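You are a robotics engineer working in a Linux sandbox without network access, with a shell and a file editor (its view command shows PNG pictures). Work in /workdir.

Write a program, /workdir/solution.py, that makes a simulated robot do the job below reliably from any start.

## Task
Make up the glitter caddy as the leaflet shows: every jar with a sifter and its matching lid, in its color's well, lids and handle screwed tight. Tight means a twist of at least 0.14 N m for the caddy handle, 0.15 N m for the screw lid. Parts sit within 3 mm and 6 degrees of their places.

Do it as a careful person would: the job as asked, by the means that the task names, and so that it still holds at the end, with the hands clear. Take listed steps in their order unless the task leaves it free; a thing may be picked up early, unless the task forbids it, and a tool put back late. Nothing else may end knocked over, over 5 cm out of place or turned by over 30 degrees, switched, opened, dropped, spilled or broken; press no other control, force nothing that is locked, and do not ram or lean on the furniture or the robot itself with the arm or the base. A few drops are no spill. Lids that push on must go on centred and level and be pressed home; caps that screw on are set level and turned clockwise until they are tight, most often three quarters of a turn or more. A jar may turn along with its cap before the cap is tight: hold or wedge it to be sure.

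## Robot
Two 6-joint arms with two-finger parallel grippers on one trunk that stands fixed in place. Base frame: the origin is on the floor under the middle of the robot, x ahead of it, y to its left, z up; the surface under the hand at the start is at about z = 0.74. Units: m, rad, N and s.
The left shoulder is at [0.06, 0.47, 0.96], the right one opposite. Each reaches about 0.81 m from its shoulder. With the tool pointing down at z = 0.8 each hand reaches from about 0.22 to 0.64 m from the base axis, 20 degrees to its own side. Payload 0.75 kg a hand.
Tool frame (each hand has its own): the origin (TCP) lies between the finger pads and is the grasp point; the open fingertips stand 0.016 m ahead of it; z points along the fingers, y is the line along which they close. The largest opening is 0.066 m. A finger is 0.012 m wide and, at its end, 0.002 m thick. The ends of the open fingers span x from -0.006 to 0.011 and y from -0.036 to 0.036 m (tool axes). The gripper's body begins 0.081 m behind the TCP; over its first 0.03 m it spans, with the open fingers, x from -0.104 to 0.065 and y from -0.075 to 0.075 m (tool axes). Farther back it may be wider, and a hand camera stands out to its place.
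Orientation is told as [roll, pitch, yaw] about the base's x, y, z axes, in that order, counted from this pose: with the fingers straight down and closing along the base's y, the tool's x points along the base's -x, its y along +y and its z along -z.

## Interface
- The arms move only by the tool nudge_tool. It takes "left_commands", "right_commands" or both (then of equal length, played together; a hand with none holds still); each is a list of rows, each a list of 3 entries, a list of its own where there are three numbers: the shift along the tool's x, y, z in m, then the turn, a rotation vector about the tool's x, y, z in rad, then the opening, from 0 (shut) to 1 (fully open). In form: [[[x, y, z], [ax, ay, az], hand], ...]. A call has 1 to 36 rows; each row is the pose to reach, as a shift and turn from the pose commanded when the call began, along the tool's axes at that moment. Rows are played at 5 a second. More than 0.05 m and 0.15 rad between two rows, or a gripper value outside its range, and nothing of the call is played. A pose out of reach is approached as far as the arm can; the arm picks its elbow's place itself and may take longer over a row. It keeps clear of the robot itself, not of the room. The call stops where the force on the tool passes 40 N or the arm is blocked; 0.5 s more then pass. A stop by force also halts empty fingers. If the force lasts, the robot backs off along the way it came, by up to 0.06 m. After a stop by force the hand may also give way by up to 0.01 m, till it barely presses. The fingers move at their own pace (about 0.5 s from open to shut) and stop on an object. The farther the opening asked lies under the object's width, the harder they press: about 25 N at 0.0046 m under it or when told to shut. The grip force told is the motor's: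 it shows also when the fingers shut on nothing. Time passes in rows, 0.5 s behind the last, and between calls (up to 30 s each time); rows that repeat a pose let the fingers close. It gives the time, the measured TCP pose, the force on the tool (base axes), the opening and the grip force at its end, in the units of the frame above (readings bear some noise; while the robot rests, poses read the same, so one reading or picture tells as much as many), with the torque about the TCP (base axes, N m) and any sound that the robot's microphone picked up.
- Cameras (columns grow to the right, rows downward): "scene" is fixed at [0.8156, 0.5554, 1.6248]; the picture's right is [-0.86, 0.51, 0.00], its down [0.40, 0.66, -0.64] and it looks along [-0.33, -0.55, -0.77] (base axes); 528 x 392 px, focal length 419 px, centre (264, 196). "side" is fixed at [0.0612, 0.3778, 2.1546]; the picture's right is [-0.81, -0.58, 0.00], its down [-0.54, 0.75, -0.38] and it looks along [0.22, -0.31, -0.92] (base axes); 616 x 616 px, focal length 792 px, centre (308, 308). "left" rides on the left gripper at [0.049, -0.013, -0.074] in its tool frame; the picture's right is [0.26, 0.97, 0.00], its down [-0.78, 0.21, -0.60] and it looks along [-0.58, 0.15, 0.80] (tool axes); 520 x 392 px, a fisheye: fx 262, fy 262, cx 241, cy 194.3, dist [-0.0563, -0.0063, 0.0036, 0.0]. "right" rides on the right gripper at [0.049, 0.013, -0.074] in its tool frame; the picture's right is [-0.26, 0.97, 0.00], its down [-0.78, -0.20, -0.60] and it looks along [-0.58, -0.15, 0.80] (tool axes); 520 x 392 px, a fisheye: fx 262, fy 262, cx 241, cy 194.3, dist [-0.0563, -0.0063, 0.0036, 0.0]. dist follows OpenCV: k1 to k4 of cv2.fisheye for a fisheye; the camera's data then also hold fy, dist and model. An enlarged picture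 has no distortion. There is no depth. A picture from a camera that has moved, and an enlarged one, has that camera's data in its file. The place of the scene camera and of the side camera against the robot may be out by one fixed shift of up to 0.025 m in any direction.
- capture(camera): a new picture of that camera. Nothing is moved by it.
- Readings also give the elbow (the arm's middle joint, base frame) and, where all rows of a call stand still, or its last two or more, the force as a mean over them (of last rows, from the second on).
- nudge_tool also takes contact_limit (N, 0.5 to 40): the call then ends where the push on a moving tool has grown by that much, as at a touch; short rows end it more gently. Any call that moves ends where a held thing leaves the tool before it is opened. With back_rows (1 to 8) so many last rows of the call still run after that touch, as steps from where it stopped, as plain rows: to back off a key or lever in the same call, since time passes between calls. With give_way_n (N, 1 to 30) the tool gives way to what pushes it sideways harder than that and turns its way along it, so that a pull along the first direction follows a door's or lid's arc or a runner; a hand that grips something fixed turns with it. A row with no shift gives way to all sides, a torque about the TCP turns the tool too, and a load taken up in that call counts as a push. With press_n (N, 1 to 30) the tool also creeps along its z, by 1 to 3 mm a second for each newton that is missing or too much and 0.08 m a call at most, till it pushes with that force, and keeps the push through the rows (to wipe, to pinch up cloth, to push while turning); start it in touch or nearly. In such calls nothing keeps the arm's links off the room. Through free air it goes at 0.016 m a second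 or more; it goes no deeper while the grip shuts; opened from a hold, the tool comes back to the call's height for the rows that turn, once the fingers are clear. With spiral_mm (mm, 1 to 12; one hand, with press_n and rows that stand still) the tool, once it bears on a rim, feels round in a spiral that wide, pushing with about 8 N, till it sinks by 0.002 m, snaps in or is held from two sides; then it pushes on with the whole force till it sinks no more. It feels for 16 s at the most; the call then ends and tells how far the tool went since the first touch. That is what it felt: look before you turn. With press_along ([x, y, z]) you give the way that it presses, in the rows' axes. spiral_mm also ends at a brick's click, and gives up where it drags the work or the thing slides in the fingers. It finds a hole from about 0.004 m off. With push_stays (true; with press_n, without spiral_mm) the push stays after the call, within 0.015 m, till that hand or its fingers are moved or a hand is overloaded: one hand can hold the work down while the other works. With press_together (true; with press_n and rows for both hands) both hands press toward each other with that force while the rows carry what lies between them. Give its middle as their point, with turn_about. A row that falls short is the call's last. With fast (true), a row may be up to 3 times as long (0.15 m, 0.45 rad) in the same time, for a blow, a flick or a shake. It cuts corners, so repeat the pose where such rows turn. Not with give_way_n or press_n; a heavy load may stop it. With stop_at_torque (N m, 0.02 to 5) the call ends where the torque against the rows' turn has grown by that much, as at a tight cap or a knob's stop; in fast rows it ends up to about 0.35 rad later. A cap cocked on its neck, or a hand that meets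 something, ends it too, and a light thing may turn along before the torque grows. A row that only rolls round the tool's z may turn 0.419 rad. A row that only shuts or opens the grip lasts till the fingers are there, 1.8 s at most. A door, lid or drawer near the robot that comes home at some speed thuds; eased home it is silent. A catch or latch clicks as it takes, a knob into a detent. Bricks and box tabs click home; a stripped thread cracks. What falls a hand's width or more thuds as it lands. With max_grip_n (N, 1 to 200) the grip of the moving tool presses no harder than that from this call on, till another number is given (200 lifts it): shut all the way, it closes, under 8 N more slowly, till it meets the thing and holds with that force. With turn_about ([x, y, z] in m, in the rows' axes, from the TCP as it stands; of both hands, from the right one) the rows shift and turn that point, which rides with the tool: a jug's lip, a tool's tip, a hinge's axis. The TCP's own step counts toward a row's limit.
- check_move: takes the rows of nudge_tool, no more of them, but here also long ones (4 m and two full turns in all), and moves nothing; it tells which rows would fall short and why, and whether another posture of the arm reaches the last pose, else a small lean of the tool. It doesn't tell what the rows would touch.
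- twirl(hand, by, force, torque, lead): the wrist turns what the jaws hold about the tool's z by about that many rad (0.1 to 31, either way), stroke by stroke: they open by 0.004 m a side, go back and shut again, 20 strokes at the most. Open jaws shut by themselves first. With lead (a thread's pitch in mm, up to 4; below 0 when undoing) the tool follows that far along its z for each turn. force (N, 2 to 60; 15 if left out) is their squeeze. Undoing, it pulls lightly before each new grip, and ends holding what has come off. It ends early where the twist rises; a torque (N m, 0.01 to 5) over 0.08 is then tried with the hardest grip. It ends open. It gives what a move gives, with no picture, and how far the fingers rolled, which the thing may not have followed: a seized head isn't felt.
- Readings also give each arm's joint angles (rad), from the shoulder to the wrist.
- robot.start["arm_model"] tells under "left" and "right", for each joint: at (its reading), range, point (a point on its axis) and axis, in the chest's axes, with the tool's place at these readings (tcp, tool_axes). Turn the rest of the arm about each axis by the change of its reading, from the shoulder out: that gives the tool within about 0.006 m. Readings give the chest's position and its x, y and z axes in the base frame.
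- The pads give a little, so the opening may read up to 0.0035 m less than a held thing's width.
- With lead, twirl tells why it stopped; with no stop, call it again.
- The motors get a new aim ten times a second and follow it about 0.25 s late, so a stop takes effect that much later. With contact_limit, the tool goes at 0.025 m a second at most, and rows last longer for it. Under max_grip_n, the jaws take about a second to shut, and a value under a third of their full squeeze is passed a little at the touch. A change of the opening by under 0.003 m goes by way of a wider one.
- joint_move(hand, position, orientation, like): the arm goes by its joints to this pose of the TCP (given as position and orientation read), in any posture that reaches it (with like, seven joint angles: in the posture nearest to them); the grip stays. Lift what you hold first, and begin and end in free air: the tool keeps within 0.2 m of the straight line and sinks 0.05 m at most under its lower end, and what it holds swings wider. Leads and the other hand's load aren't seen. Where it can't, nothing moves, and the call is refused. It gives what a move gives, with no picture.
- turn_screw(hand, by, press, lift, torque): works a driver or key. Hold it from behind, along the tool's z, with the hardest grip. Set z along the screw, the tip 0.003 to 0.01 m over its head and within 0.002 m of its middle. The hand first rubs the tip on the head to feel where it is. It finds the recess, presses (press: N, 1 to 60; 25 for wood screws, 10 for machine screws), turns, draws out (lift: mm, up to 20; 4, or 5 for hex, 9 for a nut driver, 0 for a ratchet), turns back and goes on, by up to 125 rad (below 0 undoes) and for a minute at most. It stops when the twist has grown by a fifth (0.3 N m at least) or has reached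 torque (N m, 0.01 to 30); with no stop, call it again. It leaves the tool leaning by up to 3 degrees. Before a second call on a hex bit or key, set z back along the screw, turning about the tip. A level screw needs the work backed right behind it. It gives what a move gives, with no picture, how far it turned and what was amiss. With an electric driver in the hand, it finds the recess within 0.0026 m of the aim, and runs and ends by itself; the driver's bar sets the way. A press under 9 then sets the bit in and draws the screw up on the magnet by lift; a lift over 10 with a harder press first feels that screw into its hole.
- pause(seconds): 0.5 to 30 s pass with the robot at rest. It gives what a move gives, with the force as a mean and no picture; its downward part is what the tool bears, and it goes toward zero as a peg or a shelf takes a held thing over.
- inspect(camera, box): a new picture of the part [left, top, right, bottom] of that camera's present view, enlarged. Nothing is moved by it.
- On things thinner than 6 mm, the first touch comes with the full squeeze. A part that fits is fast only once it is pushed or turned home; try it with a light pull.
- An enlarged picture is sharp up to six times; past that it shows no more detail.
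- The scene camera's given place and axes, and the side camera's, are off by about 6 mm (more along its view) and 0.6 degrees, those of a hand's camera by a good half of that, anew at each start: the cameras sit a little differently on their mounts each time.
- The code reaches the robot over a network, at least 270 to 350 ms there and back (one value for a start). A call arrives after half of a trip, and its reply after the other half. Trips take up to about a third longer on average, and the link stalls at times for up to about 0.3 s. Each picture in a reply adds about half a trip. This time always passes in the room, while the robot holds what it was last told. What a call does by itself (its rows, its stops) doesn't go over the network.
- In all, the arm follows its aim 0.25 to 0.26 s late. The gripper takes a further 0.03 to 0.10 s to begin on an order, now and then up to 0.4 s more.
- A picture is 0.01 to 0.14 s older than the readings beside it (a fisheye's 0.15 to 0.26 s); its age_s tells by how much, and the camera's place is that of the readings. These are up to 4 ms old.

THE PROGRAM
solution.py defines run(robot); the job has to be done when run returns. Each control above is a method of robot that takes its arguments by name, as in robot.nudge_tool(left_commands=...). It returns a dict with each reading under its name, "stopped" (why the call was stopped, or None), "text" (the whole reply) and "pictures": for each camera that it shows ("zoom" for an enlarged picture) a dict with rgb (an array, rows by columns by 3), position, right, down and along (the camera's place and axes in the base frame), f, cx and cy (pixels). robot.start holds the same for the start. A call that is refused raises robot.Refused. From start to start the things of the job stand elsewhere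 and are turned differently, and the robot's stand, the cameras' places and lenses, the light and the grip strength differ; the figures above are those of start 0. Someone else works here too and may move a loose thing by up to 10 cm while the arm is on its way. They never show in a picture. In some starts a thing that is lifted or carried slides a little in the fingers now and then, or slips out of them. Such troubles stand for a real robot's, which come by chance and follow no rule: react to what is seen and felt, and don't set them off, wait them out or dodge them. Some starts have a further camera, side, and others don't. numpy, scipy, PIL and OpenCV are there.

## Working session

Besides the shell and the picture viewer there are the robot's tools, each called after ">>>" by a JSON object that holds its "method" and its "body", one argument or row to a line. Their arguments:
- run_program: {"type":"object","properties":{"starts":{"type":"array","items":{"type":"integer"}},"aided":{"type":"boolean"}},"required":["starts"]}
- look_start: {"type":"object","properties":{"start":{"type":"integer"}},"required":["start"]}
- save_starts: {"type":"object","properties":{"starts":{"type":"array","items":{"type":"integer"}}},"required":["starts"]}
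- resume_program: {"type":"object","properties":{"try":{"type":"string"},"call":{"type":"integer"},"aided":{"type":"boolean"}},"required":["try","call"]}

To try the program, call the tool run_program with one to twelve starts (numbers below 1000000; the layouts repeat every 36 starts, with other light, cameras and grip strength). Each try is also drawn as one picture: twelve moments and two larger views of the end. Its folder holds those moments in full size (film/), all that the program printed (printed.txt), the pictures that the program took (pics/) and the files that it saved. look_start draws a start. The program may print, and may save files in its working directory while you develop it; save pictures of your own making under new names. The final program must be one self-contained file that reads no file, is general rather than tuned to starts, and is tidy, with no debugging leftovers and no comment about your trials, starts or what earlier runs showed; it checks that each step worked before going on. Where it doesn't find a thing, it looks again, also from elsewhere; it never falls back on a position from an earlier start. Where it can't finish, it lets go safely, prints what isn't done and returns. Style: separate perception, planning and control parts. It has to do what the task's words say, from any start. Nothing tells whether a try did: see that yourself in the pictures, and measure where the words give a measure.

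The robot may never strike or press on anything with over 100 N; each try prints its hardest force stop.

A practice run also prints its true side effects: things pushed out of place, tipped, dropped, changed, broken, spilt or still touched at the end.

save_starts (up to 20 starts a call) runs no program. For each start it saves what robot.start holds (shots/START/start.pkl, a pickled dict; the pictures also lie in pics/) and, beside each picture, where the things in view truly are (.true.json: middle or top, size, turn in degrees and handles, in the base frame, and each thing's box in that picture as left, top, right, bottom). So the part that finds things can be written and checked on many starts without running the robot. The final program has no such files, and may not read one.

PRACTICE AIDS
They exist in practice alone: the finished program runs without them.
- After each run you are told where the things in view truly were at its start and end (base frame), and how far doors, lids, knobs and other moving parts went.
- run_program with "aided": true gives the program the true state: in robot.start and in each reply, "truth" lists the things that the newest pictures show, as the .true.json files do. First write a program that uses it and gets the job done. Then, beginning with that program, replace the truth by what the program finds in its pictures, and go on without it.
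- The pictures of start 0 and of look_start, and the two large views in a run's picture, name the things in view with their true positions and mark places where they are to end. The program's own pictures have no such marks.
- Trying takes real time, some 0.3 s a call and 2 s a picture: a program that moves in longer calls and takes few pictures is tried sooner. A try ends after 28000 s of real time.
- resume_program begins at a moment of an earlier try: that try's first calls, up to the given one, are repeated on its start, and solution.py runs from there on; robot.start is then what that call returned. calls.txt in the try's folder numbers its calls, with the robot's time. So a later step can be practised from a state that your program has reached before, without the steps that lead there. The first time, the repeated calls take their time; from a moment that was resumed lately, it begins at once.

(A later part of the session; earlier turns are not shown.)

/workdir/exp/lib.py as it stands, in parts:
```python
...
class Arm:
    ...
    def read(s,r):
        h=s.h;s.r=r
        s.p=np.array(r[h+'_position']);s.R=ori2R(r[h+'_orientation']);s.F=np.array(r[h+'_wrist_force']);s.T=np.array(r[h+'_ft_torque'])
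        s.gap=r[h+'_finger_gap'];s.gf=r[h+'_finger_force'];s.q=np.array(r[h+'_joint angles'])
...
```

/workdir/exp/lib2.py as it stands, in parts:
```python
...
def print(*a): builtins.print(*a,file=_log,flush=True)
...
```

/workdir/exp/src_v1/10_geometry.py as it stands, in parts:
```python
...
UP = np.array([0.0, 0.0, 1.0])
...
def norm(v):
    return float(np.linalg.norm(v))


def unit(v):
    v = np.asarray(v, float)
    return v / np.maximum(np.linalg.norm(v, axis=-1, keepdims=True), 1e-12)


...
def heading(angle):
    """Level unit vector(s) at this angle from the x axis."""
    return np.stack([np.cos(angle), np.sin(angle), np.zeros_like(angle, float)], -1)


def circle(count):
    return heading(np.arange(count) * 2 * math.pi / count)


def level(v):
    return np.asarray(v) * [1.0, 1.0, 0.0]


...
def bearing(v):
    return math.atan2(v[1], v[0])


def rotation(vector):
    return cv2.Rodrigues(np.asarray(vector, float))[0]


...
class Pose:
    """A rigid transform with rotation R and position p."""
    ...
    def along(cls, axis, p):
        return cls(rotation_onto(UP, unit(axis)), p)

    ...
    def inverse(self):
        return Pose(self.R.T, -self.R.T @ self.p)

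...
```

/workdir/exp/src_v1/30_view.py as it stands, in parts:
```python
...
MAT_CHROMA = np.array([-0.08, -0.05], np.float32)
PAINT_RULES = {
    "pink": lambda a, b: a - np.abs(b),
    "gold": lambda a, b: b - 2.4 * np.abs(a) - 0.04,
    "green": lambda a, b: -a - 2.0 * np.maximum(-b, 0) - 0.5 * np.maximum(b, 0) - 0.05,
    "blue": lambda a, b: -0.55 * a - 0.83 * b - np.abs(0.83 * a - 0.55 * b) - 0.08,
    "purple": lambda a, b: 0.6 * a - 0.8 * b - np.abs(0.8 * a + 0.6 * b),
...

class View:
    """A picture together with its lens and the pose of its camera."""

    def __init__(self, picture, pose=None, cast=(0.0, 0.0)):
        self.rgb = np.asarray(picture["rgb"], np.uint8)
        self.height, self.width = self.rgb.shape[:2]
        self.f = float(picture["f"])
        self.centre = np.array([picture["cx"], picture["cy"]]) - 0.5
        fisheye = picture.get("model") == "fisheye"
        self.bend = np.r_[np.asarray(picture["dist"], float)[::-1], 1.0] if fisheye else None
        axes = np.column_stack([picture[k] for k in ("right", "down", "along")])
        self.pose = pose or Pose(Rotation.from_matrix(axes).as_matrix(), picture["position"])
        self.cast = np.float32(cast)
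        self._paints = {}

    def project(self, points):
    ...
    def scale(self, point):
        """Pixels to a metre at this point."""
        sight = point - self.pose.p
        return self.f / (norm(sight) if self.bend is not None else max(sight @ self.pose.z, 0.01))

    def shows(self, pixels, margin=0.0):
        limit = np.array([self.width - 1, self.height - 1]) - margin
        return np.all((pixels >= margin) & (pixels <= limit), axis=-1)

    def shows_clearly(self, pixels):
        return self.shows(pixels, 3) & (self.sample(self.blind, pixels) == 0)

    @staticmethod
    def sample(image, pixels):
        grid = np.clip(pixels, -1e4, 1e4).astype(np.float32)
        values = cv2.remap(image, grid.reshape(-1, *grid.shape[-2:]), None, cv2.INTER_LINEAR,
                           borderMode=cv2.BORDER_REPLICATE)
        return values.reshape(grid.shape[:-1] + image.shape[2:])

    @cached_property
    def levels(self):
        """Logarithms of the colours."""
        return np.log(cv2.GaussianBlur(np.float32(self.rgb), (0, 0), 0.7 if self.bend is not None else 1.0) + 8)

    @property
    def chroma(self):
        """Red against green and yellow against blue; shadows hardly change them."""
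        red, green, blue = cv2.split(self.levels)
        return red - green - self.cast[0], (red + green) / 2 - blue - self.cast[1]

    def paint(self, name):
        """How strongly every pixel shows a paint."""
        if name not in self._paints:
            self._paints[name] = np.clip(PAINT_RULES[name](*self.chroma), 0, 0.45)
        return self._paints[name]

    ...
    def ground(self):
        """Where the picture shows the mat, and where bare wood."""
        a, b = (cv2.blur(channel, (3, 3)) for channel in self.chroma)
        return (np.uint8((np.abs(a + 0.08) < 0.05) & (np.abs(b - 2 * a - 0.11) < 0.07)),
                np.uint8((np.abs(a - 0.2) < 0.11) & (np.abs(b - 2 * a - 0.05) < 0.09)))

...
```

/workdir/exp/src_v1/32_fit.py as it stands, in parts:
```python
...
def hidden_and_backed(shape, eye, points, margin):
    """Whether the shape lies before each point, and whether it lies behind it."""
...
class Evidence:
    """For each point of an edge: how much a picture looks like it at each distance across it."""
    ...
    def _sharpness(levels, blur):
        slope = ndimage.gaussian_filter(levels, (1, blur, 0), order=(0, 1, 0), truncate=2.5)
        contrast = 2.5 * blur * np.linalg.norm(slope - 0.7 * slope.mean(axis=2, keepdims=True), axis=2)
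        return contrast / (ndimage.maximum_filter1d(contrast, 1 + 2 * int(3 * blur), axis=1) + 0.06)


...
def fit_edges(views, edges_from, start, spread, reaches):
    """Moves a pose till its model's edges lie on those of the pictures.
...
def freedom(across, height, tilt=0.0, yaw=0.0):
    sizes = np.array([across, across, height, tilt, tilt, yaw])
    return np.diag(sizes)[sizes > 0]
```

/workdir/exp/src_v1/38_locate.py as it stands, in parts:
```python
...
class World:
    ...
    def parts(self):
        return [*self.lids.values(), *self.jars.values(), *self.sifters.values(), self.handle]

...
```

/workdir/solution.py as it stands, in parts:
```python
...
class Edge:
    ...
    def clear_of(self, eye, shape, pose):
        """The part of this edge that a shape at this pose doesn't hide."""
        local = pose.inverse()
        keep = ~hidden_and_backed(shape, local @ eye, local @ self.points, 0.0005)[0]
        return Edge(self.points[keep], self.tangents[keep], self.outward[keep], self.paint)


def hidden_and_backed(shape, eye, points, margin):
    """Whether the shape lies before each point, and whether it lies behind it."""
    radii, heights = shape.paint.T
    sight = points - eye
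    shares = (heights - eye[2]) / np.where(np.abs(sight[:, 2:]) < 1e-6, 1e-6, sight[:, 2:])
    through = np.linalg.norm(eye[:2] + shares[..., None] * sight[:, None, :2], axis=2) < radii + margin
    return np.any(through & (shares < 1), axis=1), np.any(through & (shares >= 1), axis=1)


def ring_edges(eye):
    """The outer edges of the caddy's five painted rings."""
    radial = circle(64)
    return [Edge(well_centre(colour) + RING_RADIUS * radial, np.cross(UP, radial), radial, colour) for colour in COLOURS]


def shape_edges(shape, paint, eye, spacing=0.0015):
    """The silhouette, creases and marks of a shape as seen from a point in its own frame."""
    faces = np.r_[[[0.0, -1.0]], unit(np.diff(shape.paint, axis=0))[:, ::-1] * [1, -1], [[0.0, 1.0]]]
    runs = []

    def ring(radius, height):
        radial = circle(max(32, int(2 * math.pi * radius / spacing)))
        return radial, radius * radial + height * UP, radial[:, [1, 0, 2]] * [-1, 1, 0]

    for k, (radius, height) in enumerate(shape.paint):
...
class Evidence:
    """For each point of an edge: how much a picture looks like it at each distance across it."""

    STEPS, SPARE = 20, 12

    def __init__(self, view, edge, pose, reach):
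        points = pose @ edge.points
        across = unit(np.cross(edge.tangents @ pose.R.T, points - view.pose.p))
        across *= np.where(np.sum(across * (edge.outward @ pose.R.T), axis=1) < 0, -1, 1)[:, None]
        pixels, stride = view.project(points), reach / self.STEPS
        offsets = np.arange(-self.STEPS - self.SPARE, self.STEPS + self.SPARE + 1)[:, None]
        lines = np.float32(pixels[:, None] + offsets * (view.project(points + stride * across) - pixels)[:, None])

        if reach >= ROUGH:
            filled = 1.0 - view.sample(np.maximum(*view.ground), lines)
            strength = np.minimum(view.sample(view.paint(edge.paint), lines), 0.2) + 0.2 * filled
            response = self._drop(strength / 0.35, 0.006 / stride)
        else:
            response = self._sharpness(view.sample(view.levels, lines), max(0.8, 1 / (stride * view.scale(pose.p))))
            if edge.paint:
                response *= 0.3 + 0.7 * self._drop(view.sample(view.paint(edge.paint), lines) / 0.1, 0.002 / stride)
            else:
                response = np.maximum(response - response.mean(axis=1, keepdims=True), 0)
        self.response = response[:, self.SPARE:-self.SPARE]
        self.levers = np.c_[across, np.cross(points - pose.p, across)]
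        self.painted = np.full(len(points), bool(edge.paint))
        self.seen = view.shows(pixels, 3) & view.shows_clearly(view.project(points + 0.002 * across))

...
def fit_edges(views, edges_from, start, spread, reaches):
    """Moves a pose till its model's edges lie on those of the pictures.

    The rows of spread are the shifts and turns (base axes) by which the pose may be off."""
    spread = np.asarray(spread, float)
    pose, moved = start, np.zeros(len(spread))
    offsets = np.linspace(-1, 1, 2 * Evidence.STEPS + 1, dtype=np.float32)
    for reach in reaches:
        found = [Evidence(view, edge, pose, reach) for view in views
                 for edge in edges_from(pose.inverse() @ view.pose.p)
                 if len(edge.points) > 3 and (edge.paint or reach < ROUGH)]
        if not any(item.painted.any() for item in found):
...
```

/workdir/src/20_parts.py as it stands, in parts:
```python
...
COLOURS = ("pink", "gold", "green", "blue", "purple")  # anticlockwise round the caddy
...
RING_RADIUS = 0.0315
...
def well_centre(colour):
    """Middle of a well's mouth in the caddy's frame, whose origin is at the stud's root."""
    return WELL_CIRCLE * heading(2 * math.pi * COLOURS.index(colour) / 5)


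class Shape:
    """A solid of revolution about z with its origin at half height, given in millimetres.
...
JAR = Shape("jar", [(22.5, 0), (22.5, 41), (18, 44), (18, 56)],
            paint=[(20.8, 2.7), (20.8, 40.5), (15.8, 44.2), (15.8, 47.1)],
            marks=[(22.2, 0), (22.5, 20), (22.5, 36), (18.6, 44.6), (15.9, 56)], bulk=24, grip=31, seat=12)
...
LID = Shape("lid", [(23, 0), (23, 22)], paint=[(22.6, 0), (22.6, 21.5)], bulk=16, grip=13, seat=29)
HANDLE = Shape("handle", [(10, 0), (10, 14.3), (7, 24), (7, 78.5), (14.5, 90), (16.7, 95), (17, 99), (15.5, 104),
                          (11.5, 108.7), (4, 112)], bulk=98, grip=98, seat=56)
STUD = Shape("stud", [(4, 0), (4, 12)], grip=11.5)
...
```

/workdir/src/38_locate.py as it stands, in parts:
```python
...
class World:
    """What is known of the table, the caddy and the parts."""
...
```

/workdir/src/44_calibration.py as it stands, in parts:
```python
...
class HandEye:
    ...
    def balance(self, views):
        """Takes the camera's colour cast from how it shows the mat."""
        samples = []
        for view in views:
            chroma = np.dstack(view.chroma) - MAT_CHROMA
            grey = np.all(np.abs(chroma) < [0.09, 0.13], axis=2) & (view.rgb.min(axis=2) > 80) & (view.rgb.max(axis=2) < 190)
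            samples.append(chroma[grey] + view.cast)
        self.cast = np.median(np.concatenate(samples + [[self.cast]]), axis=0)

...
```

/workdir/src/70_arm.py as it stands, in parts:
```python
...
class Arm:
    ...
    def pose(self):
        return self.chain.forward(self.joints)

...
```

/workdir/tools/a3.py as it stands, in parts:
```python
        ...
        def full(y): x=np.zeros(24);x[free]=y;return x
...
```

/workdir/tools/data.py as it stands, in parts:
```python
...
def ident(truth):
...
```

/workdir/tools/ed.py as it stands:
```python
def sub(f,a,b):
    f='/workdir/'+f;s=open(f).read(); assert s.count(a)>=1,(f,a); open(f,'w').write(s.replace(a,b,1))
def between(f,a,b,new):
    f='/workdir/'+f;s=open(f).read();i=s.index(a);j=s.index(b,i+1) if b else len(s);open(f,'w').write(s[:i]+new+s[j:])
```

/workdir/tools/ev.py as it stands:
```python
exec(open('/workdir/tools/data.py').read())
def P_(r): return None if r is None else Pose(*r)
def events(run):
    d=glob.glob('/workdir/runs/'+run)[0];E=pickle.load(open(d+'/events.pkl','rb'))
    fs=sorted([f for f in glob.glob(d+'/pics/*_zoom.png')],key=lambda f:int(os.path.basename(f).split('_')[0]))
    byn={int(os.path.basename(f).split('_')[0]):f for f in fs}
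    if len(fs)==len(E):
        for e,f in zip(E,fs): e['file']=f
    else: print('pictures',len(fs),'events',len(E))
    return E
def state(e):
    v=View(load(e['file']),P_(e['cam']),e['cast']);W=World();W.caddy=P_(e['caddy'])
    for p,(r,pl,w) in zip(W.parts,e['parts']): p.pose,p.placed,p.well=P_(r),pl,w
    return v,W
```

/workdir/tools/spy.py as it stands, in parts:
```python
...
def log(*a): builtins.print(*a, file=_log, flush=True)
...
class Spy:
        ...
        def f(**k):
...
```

View /workdir/view/a.png

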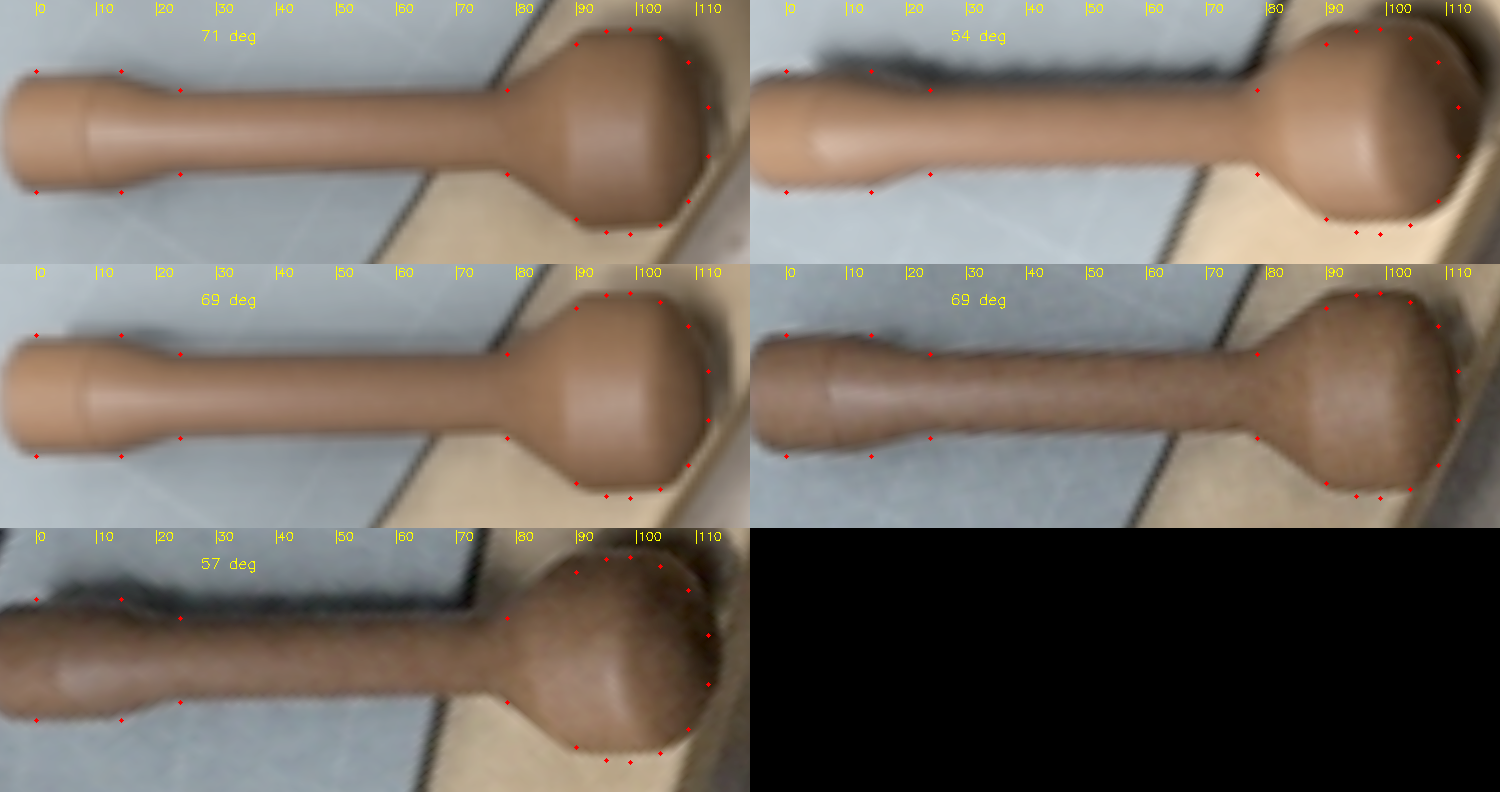

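```bash
cd /workdir && cp -r src exp/src_v2 && cat > tools/cases.py <<'EOF'
"""collects (picture, state, part, true pose) cases from aided runs"""
exec(open('/workdir/tools/sv.py').read())
def true_of(e,W,part,near):
    T=ident(e['truth']);G=P_(e['G'])
    c=[t for s,p,t in T if s is part.shape]
    if not c: return None
    t=min(c,key=lambda t:norm(G@np.array(t['centre'])-near));return dict(t,p=G@np.array(t['centre']))
def cases(runs,kinds=('spot','hold','peep','seated'),shapes=None):
    for run in runs:
        E=events(run);last=None
        for i,e in enumerate(E):
            if e['load'] is not None: last=e['load']
            kind={'spot':'spot','check_hold':'hold','_bring_over':'peep','_accept':'seated','_take_anew':'seated'}.get(e['who'][-1])
            if kind not in kinds or not e['truth'] or 'file' not in e: continue
            W=World()
            for p,(r,pl,w) in zip(W.parts,e['parts']): p.pose,p.placed,p.well=P_(r),pl,w
            tool=P_(e['tool'])
            part=W.parts[last] if kind!='spot' else min(W.loose,key=lambda p:norm(p.spot-tool@[0,0,.07]))
            if shapes and part.shape not in shapes or part.pose is None: continue
            t=true_of(e,W,part,part.pose.p)
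            if t is None or norm(t['p']-part.pose.p)>.04: continue
            v,_=state(e);W.caddy=P_(e['caddy'])
            yield dict(run=run,n=e['n'],kind=kind,view=v,W=W,part=part,true=t,tool=tool,hold=P_(e['hold']),e=e)
FULL=['022_start18','022_start7']+['023_start%d'%s for s in (7,9,10,18,23)]
EOF
cat > /tmp/p.py <<'EOF'
exec(open('/workdir/tools/cases.py').read())
import collections
acc=collections.defaultdict(list);o=np.arange(-16,17)*.00025
def prof(v,pose,pts,tan,out,paint):
    P=pose@pts;ac=unit(np.cross(tan@pose.R.T,P-v.pose.p));ac*=np.sign(np.sum(ac*(out@pose.R.T),1))[:,None]
    px=v.project(P[:,None]+np.arange(-28,29)[:,None]*.00025*ac[:,None]);ok=v.shows_clearly(v.project(P+.002*ac))
    if ok.sum()<4: return None
    s=Evidence._sharpness(v.sample(v.levels,px),max(.8,1/(.00025*v.scale(pose.p))))[ok,12:-12];c=v.sample(v.paint(paint),px)[ok,12:-12]
    return s.mean(0),c.mean(0),ok.sum()
for c in cases(FULL,shapes=(JAR,)):
    v,part=c['view'],c['part'];f=fit_edges([v],part.edges,Pose.along(part.pose.z,c['true']['p']+UP*.001),freedom(.0007,.001,.015),(.003,.002));pose=f.pose;eye=pose.inverse()@v.pose.p
    if c['n'] in (179,189,193) : print(c['run'],c['n'],c['kind'],f.support,(f.pose.p-c['true']['p'])*1000)
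    rad=circle(96);tan=np.cross(UP,rad);near=rad@unit(level(eye))
    for r,h in [*JAR.paint,*JAR.marks,(.018,.028),(.0225,.013)]:
        pts=r*rad+h*UP;hid,bk=hidden_and_backed(JAR,eye,pts,-.0002)
        for nm,m in (('near',near>.3),('side',abs(near)<=.3),('far',near<-.3)):
            m=m&~hid
            if m.sum()>4:
                q=prof(v,pose,pts[m],tan[m],rad[m],part.paint)
                if q: acc['%4.1f,%4.1f %s'%(r*1e3,h*1e3+28,nm),c['kind']=='seated'].append(q)
    for r,h0,h1 in ((.0208,-.025,.012),(.018,.018,.028),(.0158,.0165,.019)):
        if norm(eye[:2])>r:
            for sg in (-1,1):
                d=heading(bearing(eye)+sg*math.acos(r/norm(eye[:2])));hs=np.linspace(h0,h1,12)
                q=prof(v,pose,r*d+hs[:,None]*UP,np.tile(UP,(12,1)),np.tile(d,(12,1)),part.paint)
                if q: acc['line %.1f'%(r*1e3),c['kind']=='seated'].append(q)
for k in sorted(acc):
    s=np.mean([q[0] for q in acc[k]],0);p=np.mean([q[1] for q in acc[k]],0)
    print('%-16s %d %3d'%(*k,len(acc[k])),' '.join('%2d'%(x*100) for x in s[4:-4:2]),' | ',' '.join('%2d'%(x*100) for x in p[::4]))
EOF
python /tmp/p.py
```

```text
022_start7 179 spot 0.6422918995212205 [ 0.26 -0.16  1.12]
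022_start7 193 spot 0.7569616921959261 [0.34 0.08 1.15]
023_start10 193 spot 0.1853621744677878 [ 0.15 -0.8   1.1 ]
023_start23 179 peep 0.24809494127411622 [-0.27  0.03  0.75]
023_start23 189 seated 0.30501769048110106 [-0.36 -0.52  0.19]
15.8,44.2 near   0 124 34 36 38 37 37 35 46 45 31 32 34 34 29  |  16 16 15 14 13 12 13 16 18
15.8,44.2 near   1  21 29 30 34 33 33 34 46 37 28 34 39 39 32  |  12 11 10 10  9  8  9 14 17
15.8,44.2 side   0 113 28 29 29 34 34 40 44 34 33 35 37 35 39  |  19 18 17 15 12 11  9  8  8
15.8,44.2 side   1  21 24 30 28 28 31 40 38 28 27 31 34 38 34  |  20 20 18 16 14 15 12 11 14
15.8,47.1 far    0 124 30 30 28 23 19 35 67 49 27 22 21 21 19  |  21 21 21 22 12  2  0  0  0
15.8,47.1 far    1  21 26 28 31 25 23 41 63 56 39 30 27 27 25  |  24 25 25 24 12  1  0  0  0
15.8,47.1 near   0 124 29 29 26 30 33 41 48 34 37 40 35 34 40  |  18 17 16 14 14 12 11 12 16
15.8,47.1 near   1  21 28 29 30 31 30 36 38 31 39 42 31 29 42  |  15 13 12 10 10  9  7 10 15
15.8,47.1 side   0 124 29 29 25 25 27 41 55 37 30 31 35 38 36  |  20 20 20 18 10  8  6  3  1
15.8,47.1 side   1  21 29 26 23 26 33 48 47 32 30 34 42 48 39  |  21 23 24 22 14 13 10  4  4
15.9,56.0 far    0 123 23 22 21 20 20 23 26 21 20 21 21 19 17  |   2  1  0  0  0  0  0  0  0
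15.9,56.0 far    1  21 29 27 27 25 24 29 35 29 25 25 28 27 23  |   3  0  0  0  0  0  0  0  0
15.9,56.0 near   0 124 30 29 29 29 28 32 44 29 24 27 31 38 34  |  17 18 18 17 15 13 12 11 10
15.9,56.0 near   1  21 28 29 25 25 27 37 46 30 23 26 34 39 34  |  21 21 21 21 16 13 12  9  8
15.9,56.0 side   0 123 29 29 30 30 30 28 34 23 24 26 28 34 30  |  10  7  5  3  2  1  0  0  0
15.9,56.0 side   1  21 34 35 41 43 38 36 39 32 33 36 36 40 37  |  17 13  8  3  2  1  0  1  1
18.0,56.0 far    0 123 20 19 23 25 22 17 24 25 18 16 16 17 17  |   0  0  0  0  0  0  0  0  0
18.0,56.0 far    1  21 24 24 31 35 28 24 25 30 26 22 22 22 20  |   0  0  0  0  0  0  0  0  0
18.0,56.0 near   0 124 29 30 37 35 28 26 27 40 35 33 34 34 33  |  17 17 15 13 12 10  9  8  9
18.0,56.0 near   1  21 26 34 45 35 24 25 31 42 37 34 37 36 32  |  21 20 16 13 12  9  8  8 11
18.0,56.0 side   0 123 30 29 35 25 23 25 28 34 26 17 16 17 17  |   5  3  2  1  0  0  0  0  0
18.0,56.0 side   1  21 38 36 39 31 33 37 38 42 36 26 24 25 24  |   8  3  2  1  0  1  1  0  0
18.6,44.6 far    0 109 28 27 26 29 41 56 51 30 22 18 20 21 21  |  21 21 21 16  4  0  0  0  0
18.6,44.6 far    1  21 30 29 28 34 47 57 55 39 27 25 27 28 27  |  25 25 24 17  2  0  0  0  0
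18.6,44.6 near   0 124 35 41 41 35 34 35 44 29 21 22 26 29 33  |  14 13 12 12 14 17 17 14 10
18.6,44.6 near   1  21 31 42 42 28 31 39 44 33 23 23 25 27 35  |  10 10  8  8 11 16 16 14 13
18.6,44.6 side   0 124 38 39 39 36 34 34 41 40 38 39 36 33 34  |  18 14 11 10  7  4  0  0  1
18.6,44.6 side   1  21 42 41 33 28 30 33 44 45 47 48 46 43 41  |  20 18 14 14 10  7  7  8  8
20.8, 2.7 far    0  83 25 25 25 24 24 23 23 23 24 25 24 24 25  |  13 13 13 13 13 12 11 10  9
20.8, 2.7 far    1   6 28 29 28 27 27 25 27 27 26 26 27 27 27  |  14 12 11 10 10 10 10  9  8
20.8, 2.7 near   0 120 29 28 27 26 26 31 45 45 34 41 44 28 21  |  10 10  9  8  6  3  4  6  5
20.8, 2.7 near   1  21 34 34 34 35 36 39 39 40 37 35 31 29 26  |   2  3  8 13 20 29 36 40 40
20.8, 2.7 side   0 121 28 28 27 29 30 34 38 36 35 38 36 32 31  |   9  8  6  5  3  2  1  1  1
20.8, 2.7 side   1  21 29 31 31 32 33 33 32 32 36 43 47 48 51  |   8  6  5  4  2  2  2  4  9
20.8,40.5 far    0 124 30 31 33 30 27 49 66 34 21 22 31 23 24  |  19 17 16 14  4  0  0  0  0
20.8,40.5 far    1  21 31 33 33 29 34 55 64 47 26 25 35 32 29  |  25 24 21 18  4  0  0  0  0
20.8,40.5 near   0 124 26 26 24 21 18 34 56 42 33 31 33 35 38  |  14 16 18 19 16 11  8  7  5
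20.8,40.5 near   1  21 30 29 26 19 17 34 49 44 39 39 39 39 38  |  10 13 16 17 12  9 10 11 12
20.8,40.5 side   0 123 33 33 34 30 26 47 67 38 23 31 33 27 28  |  14 12 12 13  4  0  0  0  1
20.8,40.5 side   1  21 30 34 33 31 33 46 57 52 47 44 38 34 35  |  13 13 14 15 10 13 15 11  7
22.2, 0.0 far    0  60 24 23 23 23 24 23 22 22 23 24 24 23 24  |   9  9  8  8  8  7  5  4  3
22.2, 0.0 far    1   8 26 23 24 27 26 23 23 24 26 27 28 31 33  |  13 12 11 10 10  9  8  7  5
22.2, 0.0 near   0 118 27 37 48 42 32 40 45 29 21 20 19 18 18  |  10  8  4  3  5  6  5  5  4
22.2, 0.0 near   1  21 35 37 37 37 35 34 33 29 26 25 26 26 27  |  10 15 21 29 35 39 39 35 31
22.2, 0.0 side   0 120 28 30 33 37 36 34 38 38 33 29 27 25 24  |   8  6  5  3  2  2  1  1  1
22.2, 0.0 side   1  20 32 31 32 32 31 34 42 48 47 48 52 52 48  |   5  4  3  2  3  5  9 16 22
22.5,20.0 far    0  25 27 27 26 26 27 28 28 29 30 30 30 30 32  |  19 19 19 18 18 17 17 16 14
22.5,20.0 near   0 124 25 26 26 25 27 36 45 36 24 25 25 27 28  |   7  6  5  4  4  7  6  6  5
22.5,20.0 near   1  21 30 31 32 33 33 38 41 35 35 41 51 56 49  |   4  3  2  1  1  0  6 26 37
22.5,20.0 side   0 107 32 34 38 40 36 39 45 38 32 28 27 26 24  |  10  9  6  3  1  0  0  0  0
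22.5,20.0 side   1  21 33 34 35 40 40 40 48 47 52 66 64 47 29  |   9  9  8  4  2  6 26 42 43
22.5,36.0 far    0  16 36 31 23 25 30 54 60 32 20 29 27 18 13  |  23 19 20 18  4  0  0  0  0
22.5,36.0 far    1   7 35 29 22 26 32 47 54 49 42 43 45 31 20  |  14 10 12 11  5  2  0  0  0
22.5,36.0 near   0 124 36 35 40 40 30 33 48 30 23 23 24 26 25  |  20 17 12  8  6  5  5  5  4
22.5,36.0 near   1  21 38 38 39 40 31 39 46 38 35 35 35 36 36  |  15 13  8  5  5  8 11 13 15
22.5,36.0 side   0  61 28 32 41 50 45 47 44 25 19 18 15 13 15  |  21 23 19  7  0  0  0  1  1
22.5,36.0 side   1  21 31 30 34 40 46 60 60 45 36 35 36 38 38  |  14 16 15 14 21 23 19 12  7
22.5,41.0 far    0 124 29 30 45 50 37 33 33 30 21 20 22 22 22  |  18 17 13  4  0  0  0  0  0
22.5,41.0 far    1  21 28 35 51 54 43 34 35 34 28 27 28 27 27  |  23 21 13  4  0  0  0  0  0
22.5,41.0 near   0 124 22 20 26 45 49 43 31 30 32 34 33 31 30  |  17 18 18 12 10  8  7  6  5
22.5,41.0 near   1  21 20 17 32 48 45 44 39 38 39 38 36 36 36  |  15 17 15 10 10 11 13 14 15
22.5,41.0 side   0  99 29 32 62 57 29 25 33 24 19 20 22 23 25  |  14 16  9  0  0  0  0  0  0
22.5,41.0 side   1  21 32 38 54 56 49 45 41 34 34 35 34 34 33  |  13 15 11 12 14 11  7  4  1
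line 15.8        0 248 27 29 29 32 35 40 42 35 31 35 41 37 38  |  19 19 18 15 10 10  7  6  6
line 15.8        1  42 26 32 28 30 38 43 38 30 30 35 41 37 31  |  21 21 20 17 14 16 12  9 12
line 18.0        0 212 39 40 37 27 27 32 37 41 41 37 31 27 24  |  17 13  9  9  5  3  1  0  1
line 18.0        1  42 46 44 33 28 29 37 45 42 46 47 39 36 36  |  22 16 12 14  8  5  8  9 10
line 20.8        0 218 31 33 31 31 36 47 50 34 37 50 31 18 17  |  11 10  9  6  2  1  1  1  0
line 20.8        1  40 33 37 33 31 36 43 42 31 43 66 55 47 53  |   9  9 10  8  3  4 12 21 33
```

```bash
cd /workdir && python - <<'EOF'
exec(open('/workdir/tools/ed.py').read())
f='src/30_view.py'
sub(f,'''class View:
''','''def chroma(levels):
    """Red against green and yellow against blue; shadows hardly change them."""
    red, green, blue = np.moveaxis(levels, -1, 0)
    return red - green, (red + green) / 2 - blue


def paint_strength(name, levels):
    return np.clip(PAINT_RULES[name](*chroma(levels)), 0, 0.45)


class View:
''')
sub(f,'''        self._paints = {}
''','')
between(f,'''        """Logarithms of the colours."""''','''    @cached_property
    def ground''','''        """Logarithms of the colours, without the camera's cast."""
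        smooth = cv2.GaussianBlur(np.float32(self.rgb), (0, 0), 0.7 if self.bend is not None else 1.0)
        return np.log(smooth + 8) - np.float32([self.cast[0] / 2, -self.cast[0] / 2, -self.cast[1]])

''')
sub(f,'in self.chroma)','in chroma(self.levels))')
sub('src/44_calibration.py','''            chroma = np.dstack(view.chroma) - MAT_CHROMA
            grey = np.all(np.abs(chroma) < [0.09, 0.13], axis=2)''','''            tint = np.dstack(chroma(view.levels)) - MAT_CHROMA
            grey = np.all(np.abs(tint) < [0.09, 0.13], axis=2)''')
sub('src/44_calibration.py','chroma[grey]','tint[grey]')
sub('src/20_parts.py','''[(10, 0), (10, 14.3), (7, 24), (7, 78.5), (14.5, 90), (16.7, 95), (17, 99), (15.5, 104),
                          (11.5, 108.7), (4, 112)], bulk=98''','''[(10, 0), (10, 13), (6.8, 25), (6.8, 78), (17, 93), (17, 104), (9, 112)],
               bulk=98''')
EOF
cat > src/32_fit.py <<'EOF'
# ======================================================================
# Perception: fitting the outline of a known shape to pictures
# ======================================================================

SPACING = 0.0015  # between the points of an edge


@dataclass
class Edge:
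    """A run of points on a model's edge, each with the way out across it; paint is what ends there, if anything."""
    points: np.ndarray
    across: np.ndarray
    paint: str = None

    def clear_of(self, eye, shape, pose):
        """The part of this edge that a shape at this pose doesn't hide."""
        local = pose.inverse()
        keep = ~hidden_and_backed(shape, local @ eye, local @ self.points, 0.0005)[0]
        return Edge(self.points[keep], self.across[keep], self.paint)


def hidden_and_backed(shape, eye, points, margin):
    """Whether the shape lies before each point, and whether it lies behind it."""
    heights = np.r_[shape.paint[:, 1], np.arange(shape.paint[0, 1], shape.paint[-1, 1], 0.004)]
    sight = points - eye
    shares = (heights - eye[2]) / np.where(np.abs(sight[:, 2:]) < 1e-6, 1e-6, sight[:, 2:])
    radii = np.hypot(eye[0] + shares * sight[:, :1], eye[1] + shares * sight[:, 1:2])
    through = radii < np.interp(heights, *shape.paint.T[::-1]) + margin
    return np.any(through & (shares < 1), axis=1), np.any(through & (shares >= 1), axis=1)


def ways_across(points, tangents, outward, eye):
    """Square to an edge and to the line of sight; the shorter, the more the edge is foreshortened."""
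    across = np.cross(tangents, unit(points - eye))
    return across * np.where(np.sum(across * outward, axis=1, keepdims=True) < 0, -1, 1)


def ring_edges(eye):
    """The outer edges of the caddy's five painted rings."""
    radial = circle(64)
    rings = {colour: well_centre(colour) + RING_RADIUS * radial for colour in COLOURS}
    return [Edge(ring, unit(ways_across(ring, np.cross(UP, radial), radial, eye)), colour) for colour, ring in rings.items()]


def shape_edges(shape, paint, eye):
    """The silhouette, creases and marks of a shape as seen from a point in its own frame."""
    faces = np.r_[[[0.0, -1.0]], unit(np.diff(shape.paint, axis=0))[:, ::-1] * [1, -1], [[0.0, 1.0]]]
    runs = []  # rows of point, tangent, outward direction and whether the surface turns away there

    def ring(radius, height):
        radial = circle(max(32, int(2 * math.pi * radius / SPACING)))
        return radial, radius * radial + height * UP, radial[:, [1, 0, 2]] * [-1, 1, 0]

    for k, (radius, height) in enumerate(shape.paint):
        radial, points, tangents = ring(radius, height)
        normals = faces[k:k + 2, :1, None] * radial + faces[k:k + 2, 1:, None] * UP
        facing = (np.sum(normals * (eye - points), axis=2) > 0).sum(axis=0)
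        keep = (facing == 1) | ((facing == 2) & (faces[k] @ faces[k + 1] < 0.6))
        runs.append(np.c_[points, tangents, normals.sum(axis=0), facing == 1][keep])
    for low, high, (out, up) in zip(shape.paint, shape.paint[1:], faces[1:]):
        cosine = (low[0] - up / out * (eye[2] - low[1])) / max(norm(eye[:2]), 1e-6)
        section = np.linspace(low, high, int(norm(high - low) / SPACING) + 2)[1:-1]
        for side in (-1, 1) if abs(cosine) < 1 else ():
            plane = np.array([heading(bearing(eye) + side * math.acos(cosine)), UP])
            runs.append(np.c_[section @ plane, np.tile(np.r_[unit(high - low) @ plane, [out, up] @ plane, 1], (len(section), 1))])
    for radius, height in shape.marks:
        radial, points, tangents = ring(radius, height)
        runs.append(np.c_[points, tangents, radial, np.zeros(len(points))])

    table = np.concatenate(runs)
    points, across = table[:, :3], ways_across(*np.hsplit(table[:, :9], 3), eye)
    hidden, backed = hidden_and_backed(shape, eye, points, -0.0002)
    seen, rim = ~hidden, (table[:, 9] > 0) & ~backed
    rank = np.where(rim, -1, np.repeat(np.arange(len(runs)), [len(run) for run in runs]))
    pairs = cKDTree(unit(points - eye) * norm(eye)).query_pairs(0.6 * SPACING, output_type="ndarray")
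    first, second = np.r_[pairs, pairs[:, ::-1]].T
    seen[second[seen[first] & (rank[first] < rank[second])]] = False  # edges that coincide count once
    seen &= np.diff(np.floor(np.cumsum(np.linalg.norm(across, axis=1))), prepend=0) > 0
    return [Edge(points[chosen], unit(across[chosen]), name) for chosen, name in ((seen & rim, paint), (seen & ~rim, None))]


def edges_in(views, edges_from, pose):
    return [(view, edge) for view in views for edge in edges_from(pose.inverse() @ view.pose.p) if len(edge.points) > 3]


K = dict(along=1.0, c0=0.06, sal=2.0, s0=0.08, p0=0.1, base=0.3, inner=0.5, grey=0.7, bar=0.2, ibar=0.15, prior=0.008)


def contrast(change):
    """The size of a change of levels, in which colour counts for more than brightness."""
    return np.sqrt(np.square(change @ np.float32(np.eye(3) - K["grey"] / 3)) @ np.ones(3, np.float32))


def likeness(view, edge, turns, shifts, gap):
    """For many poses at once: at how many points of an edge the picture changes as it should."""
    sides = np.concatenate([edge.points - gap * edge.across, edge.points + gap * edge.across])
    pixels = view.project(sides @ turns.transpose(0, 2, 1) + shifts[:, None])
    inner, outer = np.split(view.sample(view.levels, pixels), 2, axis=1)
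    change = contrast(cv2.blur(inner - outer, (int(K["sal"]) * 2 + 1, 1)))
    response = change / (change + K["s0"])
    if edge.paint:
        drop = cv2.blur(paint_strength(edge.paint, inner) - paint_strength(edge.paint, outer), (3, 1))
        response *= K["base"] + (1 - K["base"]) * np.clip(drop / K["p0"], 0, 1)
    response = np.where(view.shows_clearly(pixels[:, len(edge.points):]), response, 0.3)
    return response.sum(axis=1) * (1 if edge.paint else K["inner"])


def search(views, edges_from, start, steps, gap, count):
    """The likeliest few of the poses that the steps (shifts and turns in base axes) lead to."""
    turns, shifts = Rotation.from_rotvec(steps[:, 3:]).as_matrix() @ start.R, start.p + steps[:, :3]
    scores, total = np.zeros(len(steps)), 1
    for view, edge in edges_in(views, edges_from, start):
        total += len(edge.points) * bool(edge.paint)
        for chunk in np.array_split(np.arange(len(steps)), 1 + len(steps) // 200):
            scores[chunk] += likeness(view, edge, turns[chunk], shifts[chunk], gap) - 0.3 * len(edge.points) * (1 if edge.paint else K["inner"])
    found = []
    while len(found) < count and np.isfinite(scores.max()):
        best = scores.argmax()
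        found.append(Fit(Pose(turns[best], shifts[best]), scores[best] / total, 0.0))
        scores[np.linalg.norm((steps - steps[best]) * [1, 1, 1, 0.02, 0.02, 0.02], axis=1) < 3 * gap] = -np.inf
    return found


def lattice(*axes):
    """All sums of multiples of steps, from (step, least multiple, greatest multiple)."""
    multiples = itertools.product(*(range(least, greatest + 1) for _, least, greatest in axes))
    return np.array(list(multiples)) @ np.array([step for step, _, _ in axes])


class Evidence:
    """For each point of an edge: how much a picture looks like it at each distance across it."""

    STEPS, SPARE = 20, 12

    def __init__(self, view, edge, pose, reach):
        points, across = pose @ edge.points, edge.across @ pose.R.T
        pixels, stride = view.project(points), reach / self.STEPS
        offsets = np.arange(-self.STEPS - self.SPARE, self.STEPS + self.SPARE + 1)[:, None]
        levels = view.sample(view.levels, pixels[:, None] + offsets * (view.project(points + stride * across) - pixels)[:, None])

        blur = max(0.8, 1 / (stride * view.scale(pose.p)))
        change = 2.5 * blur * contrast(np.gradient(cv2.GaussianBlur(levels, (0, 0), sigmaX=blur, sigmaY=K["along"]), axis=1))
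        response = change / (ndimage.maximum_filter1d(change, 1 + 2 * int(3 * blur), axis=1) + K["c0"])
        if edge.paint:
            width = int(np.clip(0.002 / stride, 2, self.SPARE))
            drop = ndimage.correlate1d(paint_strength(edge.paint, levels), np.r_[np.ones(width), 0, -np.ones(width)] / width, axis=1)
            response *= K["base"] + (1 - K["base"]) * np.clip(drop / K["p0"], 0, 1)
        else:
            response = np.maximum(response - response.mean(axis=1, keepdims=True), 0)
        self.response = response[:, self.SPARE:-self.SPARE]
        self.levers = np.c_[across, np.cross(points - pose.p, across)]
        self.painted = np.full(len(points), bool(edge.paint))
        self.seen = view.shows(pixels, 3) & view.shows_clearly(view.project(points + 0.002 * across))


@dataclass
class Fit:
    pose: Pose
    support: float  # how well its visible edges lie on those of the pictures, 0 to about 1
    visible: float  # how many whole silhouettes the pictures show of it
    length: float = 0.0  # of these silhouettes


def fit_edges(views, edges_from, start, spread, reaches):
    """Moves a pose till its model's edges lie on those of the pictures.

    The rows of spread are the shifts and turns (base axes) by which the pose may be off."""
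    spread = np.asarray(spread, float)
    pose, moved = start, np.zeros(len(spread))
    offsets = np.linspace(-1, 1, 2 * Evidence.STEPS + 1, dtype=np.float32)
    for reach in reaches:
        found = [Evidence(view, edge, pose, reach) for view, edge in edges_in(views, edges_from, pose)]
        if sum(np.sum(item.seen & item.painted) for item in found) < 15:
            return Fit(pose, 0.0, 0.0)
        levers, response, painted, seen = (np.concatenate([getattr(item, key) for item in found])
                                           for key in ("levers", "response", "painted", "seen"))
        visible = len(views) * seen[painted].mean()
        gains, response, painted = levers[seen] @ spread.T / reach, response[seen], painted[seen]
        step = np.zeros(len(spread))
        for width in (0.45, 0.45, 0.3, 0.3, 0.2, 0.2, 0.15, 0.15):
            misses = offsets - np.float32(gains @ step)[:, None]
            near = response * np.exp(-0.5 * np.minimum((misses / np.float32(width)) ** 2, 50))
            pulls = near * response**2
            weighted = gains.T * near.max(axis=1) ** 2 * 30 / (painted.sum() * width**2)
            step = step + np.linalg.solve(weighted @ gains + np.eye(len(step)),
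                                          weighted @ (np.sum(pulls * misses, axis=1) / (pulls.sum(axis=1) + 1e-6)) - moved - step)
        moved = moved + step
        pose = Pose(rotation(moved @ spread[:, 3:]) @ start.R, start.p + moved @ spread[:, :3])
    return Fit(pose, float(np.sum(near.max(axis=1) - K["ibar"] * ~painted) / painted.sum()), visible, SPACING * painted.sum())


def freedom(across, height, tilt=0.0, yaw=0.0):
    sizes = np.array([across, across, height, tilt, tilt, yaw])
    return np.diag(sizes)[sizes > 0]


EOF
cat > tools/h2.py <<'EOF'
exec(open('/workdir/tools/cases.py').read())
C=[]
for c in cases(['023_start18','023_start9'],kinds=('spot','hold','peep'),shapes=(HANDLE,)):
    if c['true']['tilt']<30: C.append(([c['view']],Pose.along(UP if c['kind']=='spot' else -c['tool'].z,c['true']['p']+.0015*UP)))
for run,lo in (('023_start18',560),('023_start9',620)):
    E=[e for e in events(run) if e['n']>lo and e['parts'][-1][0] is not None][:2];C.append(([state(e)[0] for e in E],P_(E[0]['parts'][-1][0])))
def score(v):
    S=Shape('h',[(10,0),(10,v[0]),(v[1],v[2]),(v[3],v[4]),(v[8],v[5]),(v[8],v[6]),(v[7],112)]);o=[]
    for V,P in C: o.append(fit_edges(V,partial(shape_edges,S,'brown'),P,freedom(.002,.002,.03,.03),(.004,.002,.0012)).support)
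    return np.array(o)
v=np.array([13,6.8,25,6.8,78,93,104,9,17.]);best=score(v).mean();print(score(v))
for st in (2,1,1,.5):
    for i in range(9):
        for sg in (1,-1):
            w=v.copy();w[i]+=sg*st*(.25 if i in (1,3,8) else 1);s=score(w).mean()
            if s>best: best,v=s,w;break
    print(v,best)
print(score(v))
EOF
python tools/h2.py
```

```text
[0.64 0.54 0.54 0.52 0.6  0.62 0.56 0.59 0.57 0.64 0.45 0.46]
[ 11.    6.8  27.    6.8  80.   91.  104.    7.   16.5] 0.578969830725072
[ 10.    6.8  28.    6.8  80.   91.  104.    8.   16.5] 0.5817980428101636
[ 10.    6.8  28.    6.8  80.   91.  104.    8.   16.5] 0.5817980428101636
[ 10.     6.67  28.     6.8   79.5   91.   104.     7.5   16.5 ] 0.5837571242087598
[0.65 0.58 0.57 0.54 0.63 0.63 0.59 0.62 0.6  0.66 0.46 0.47]
```

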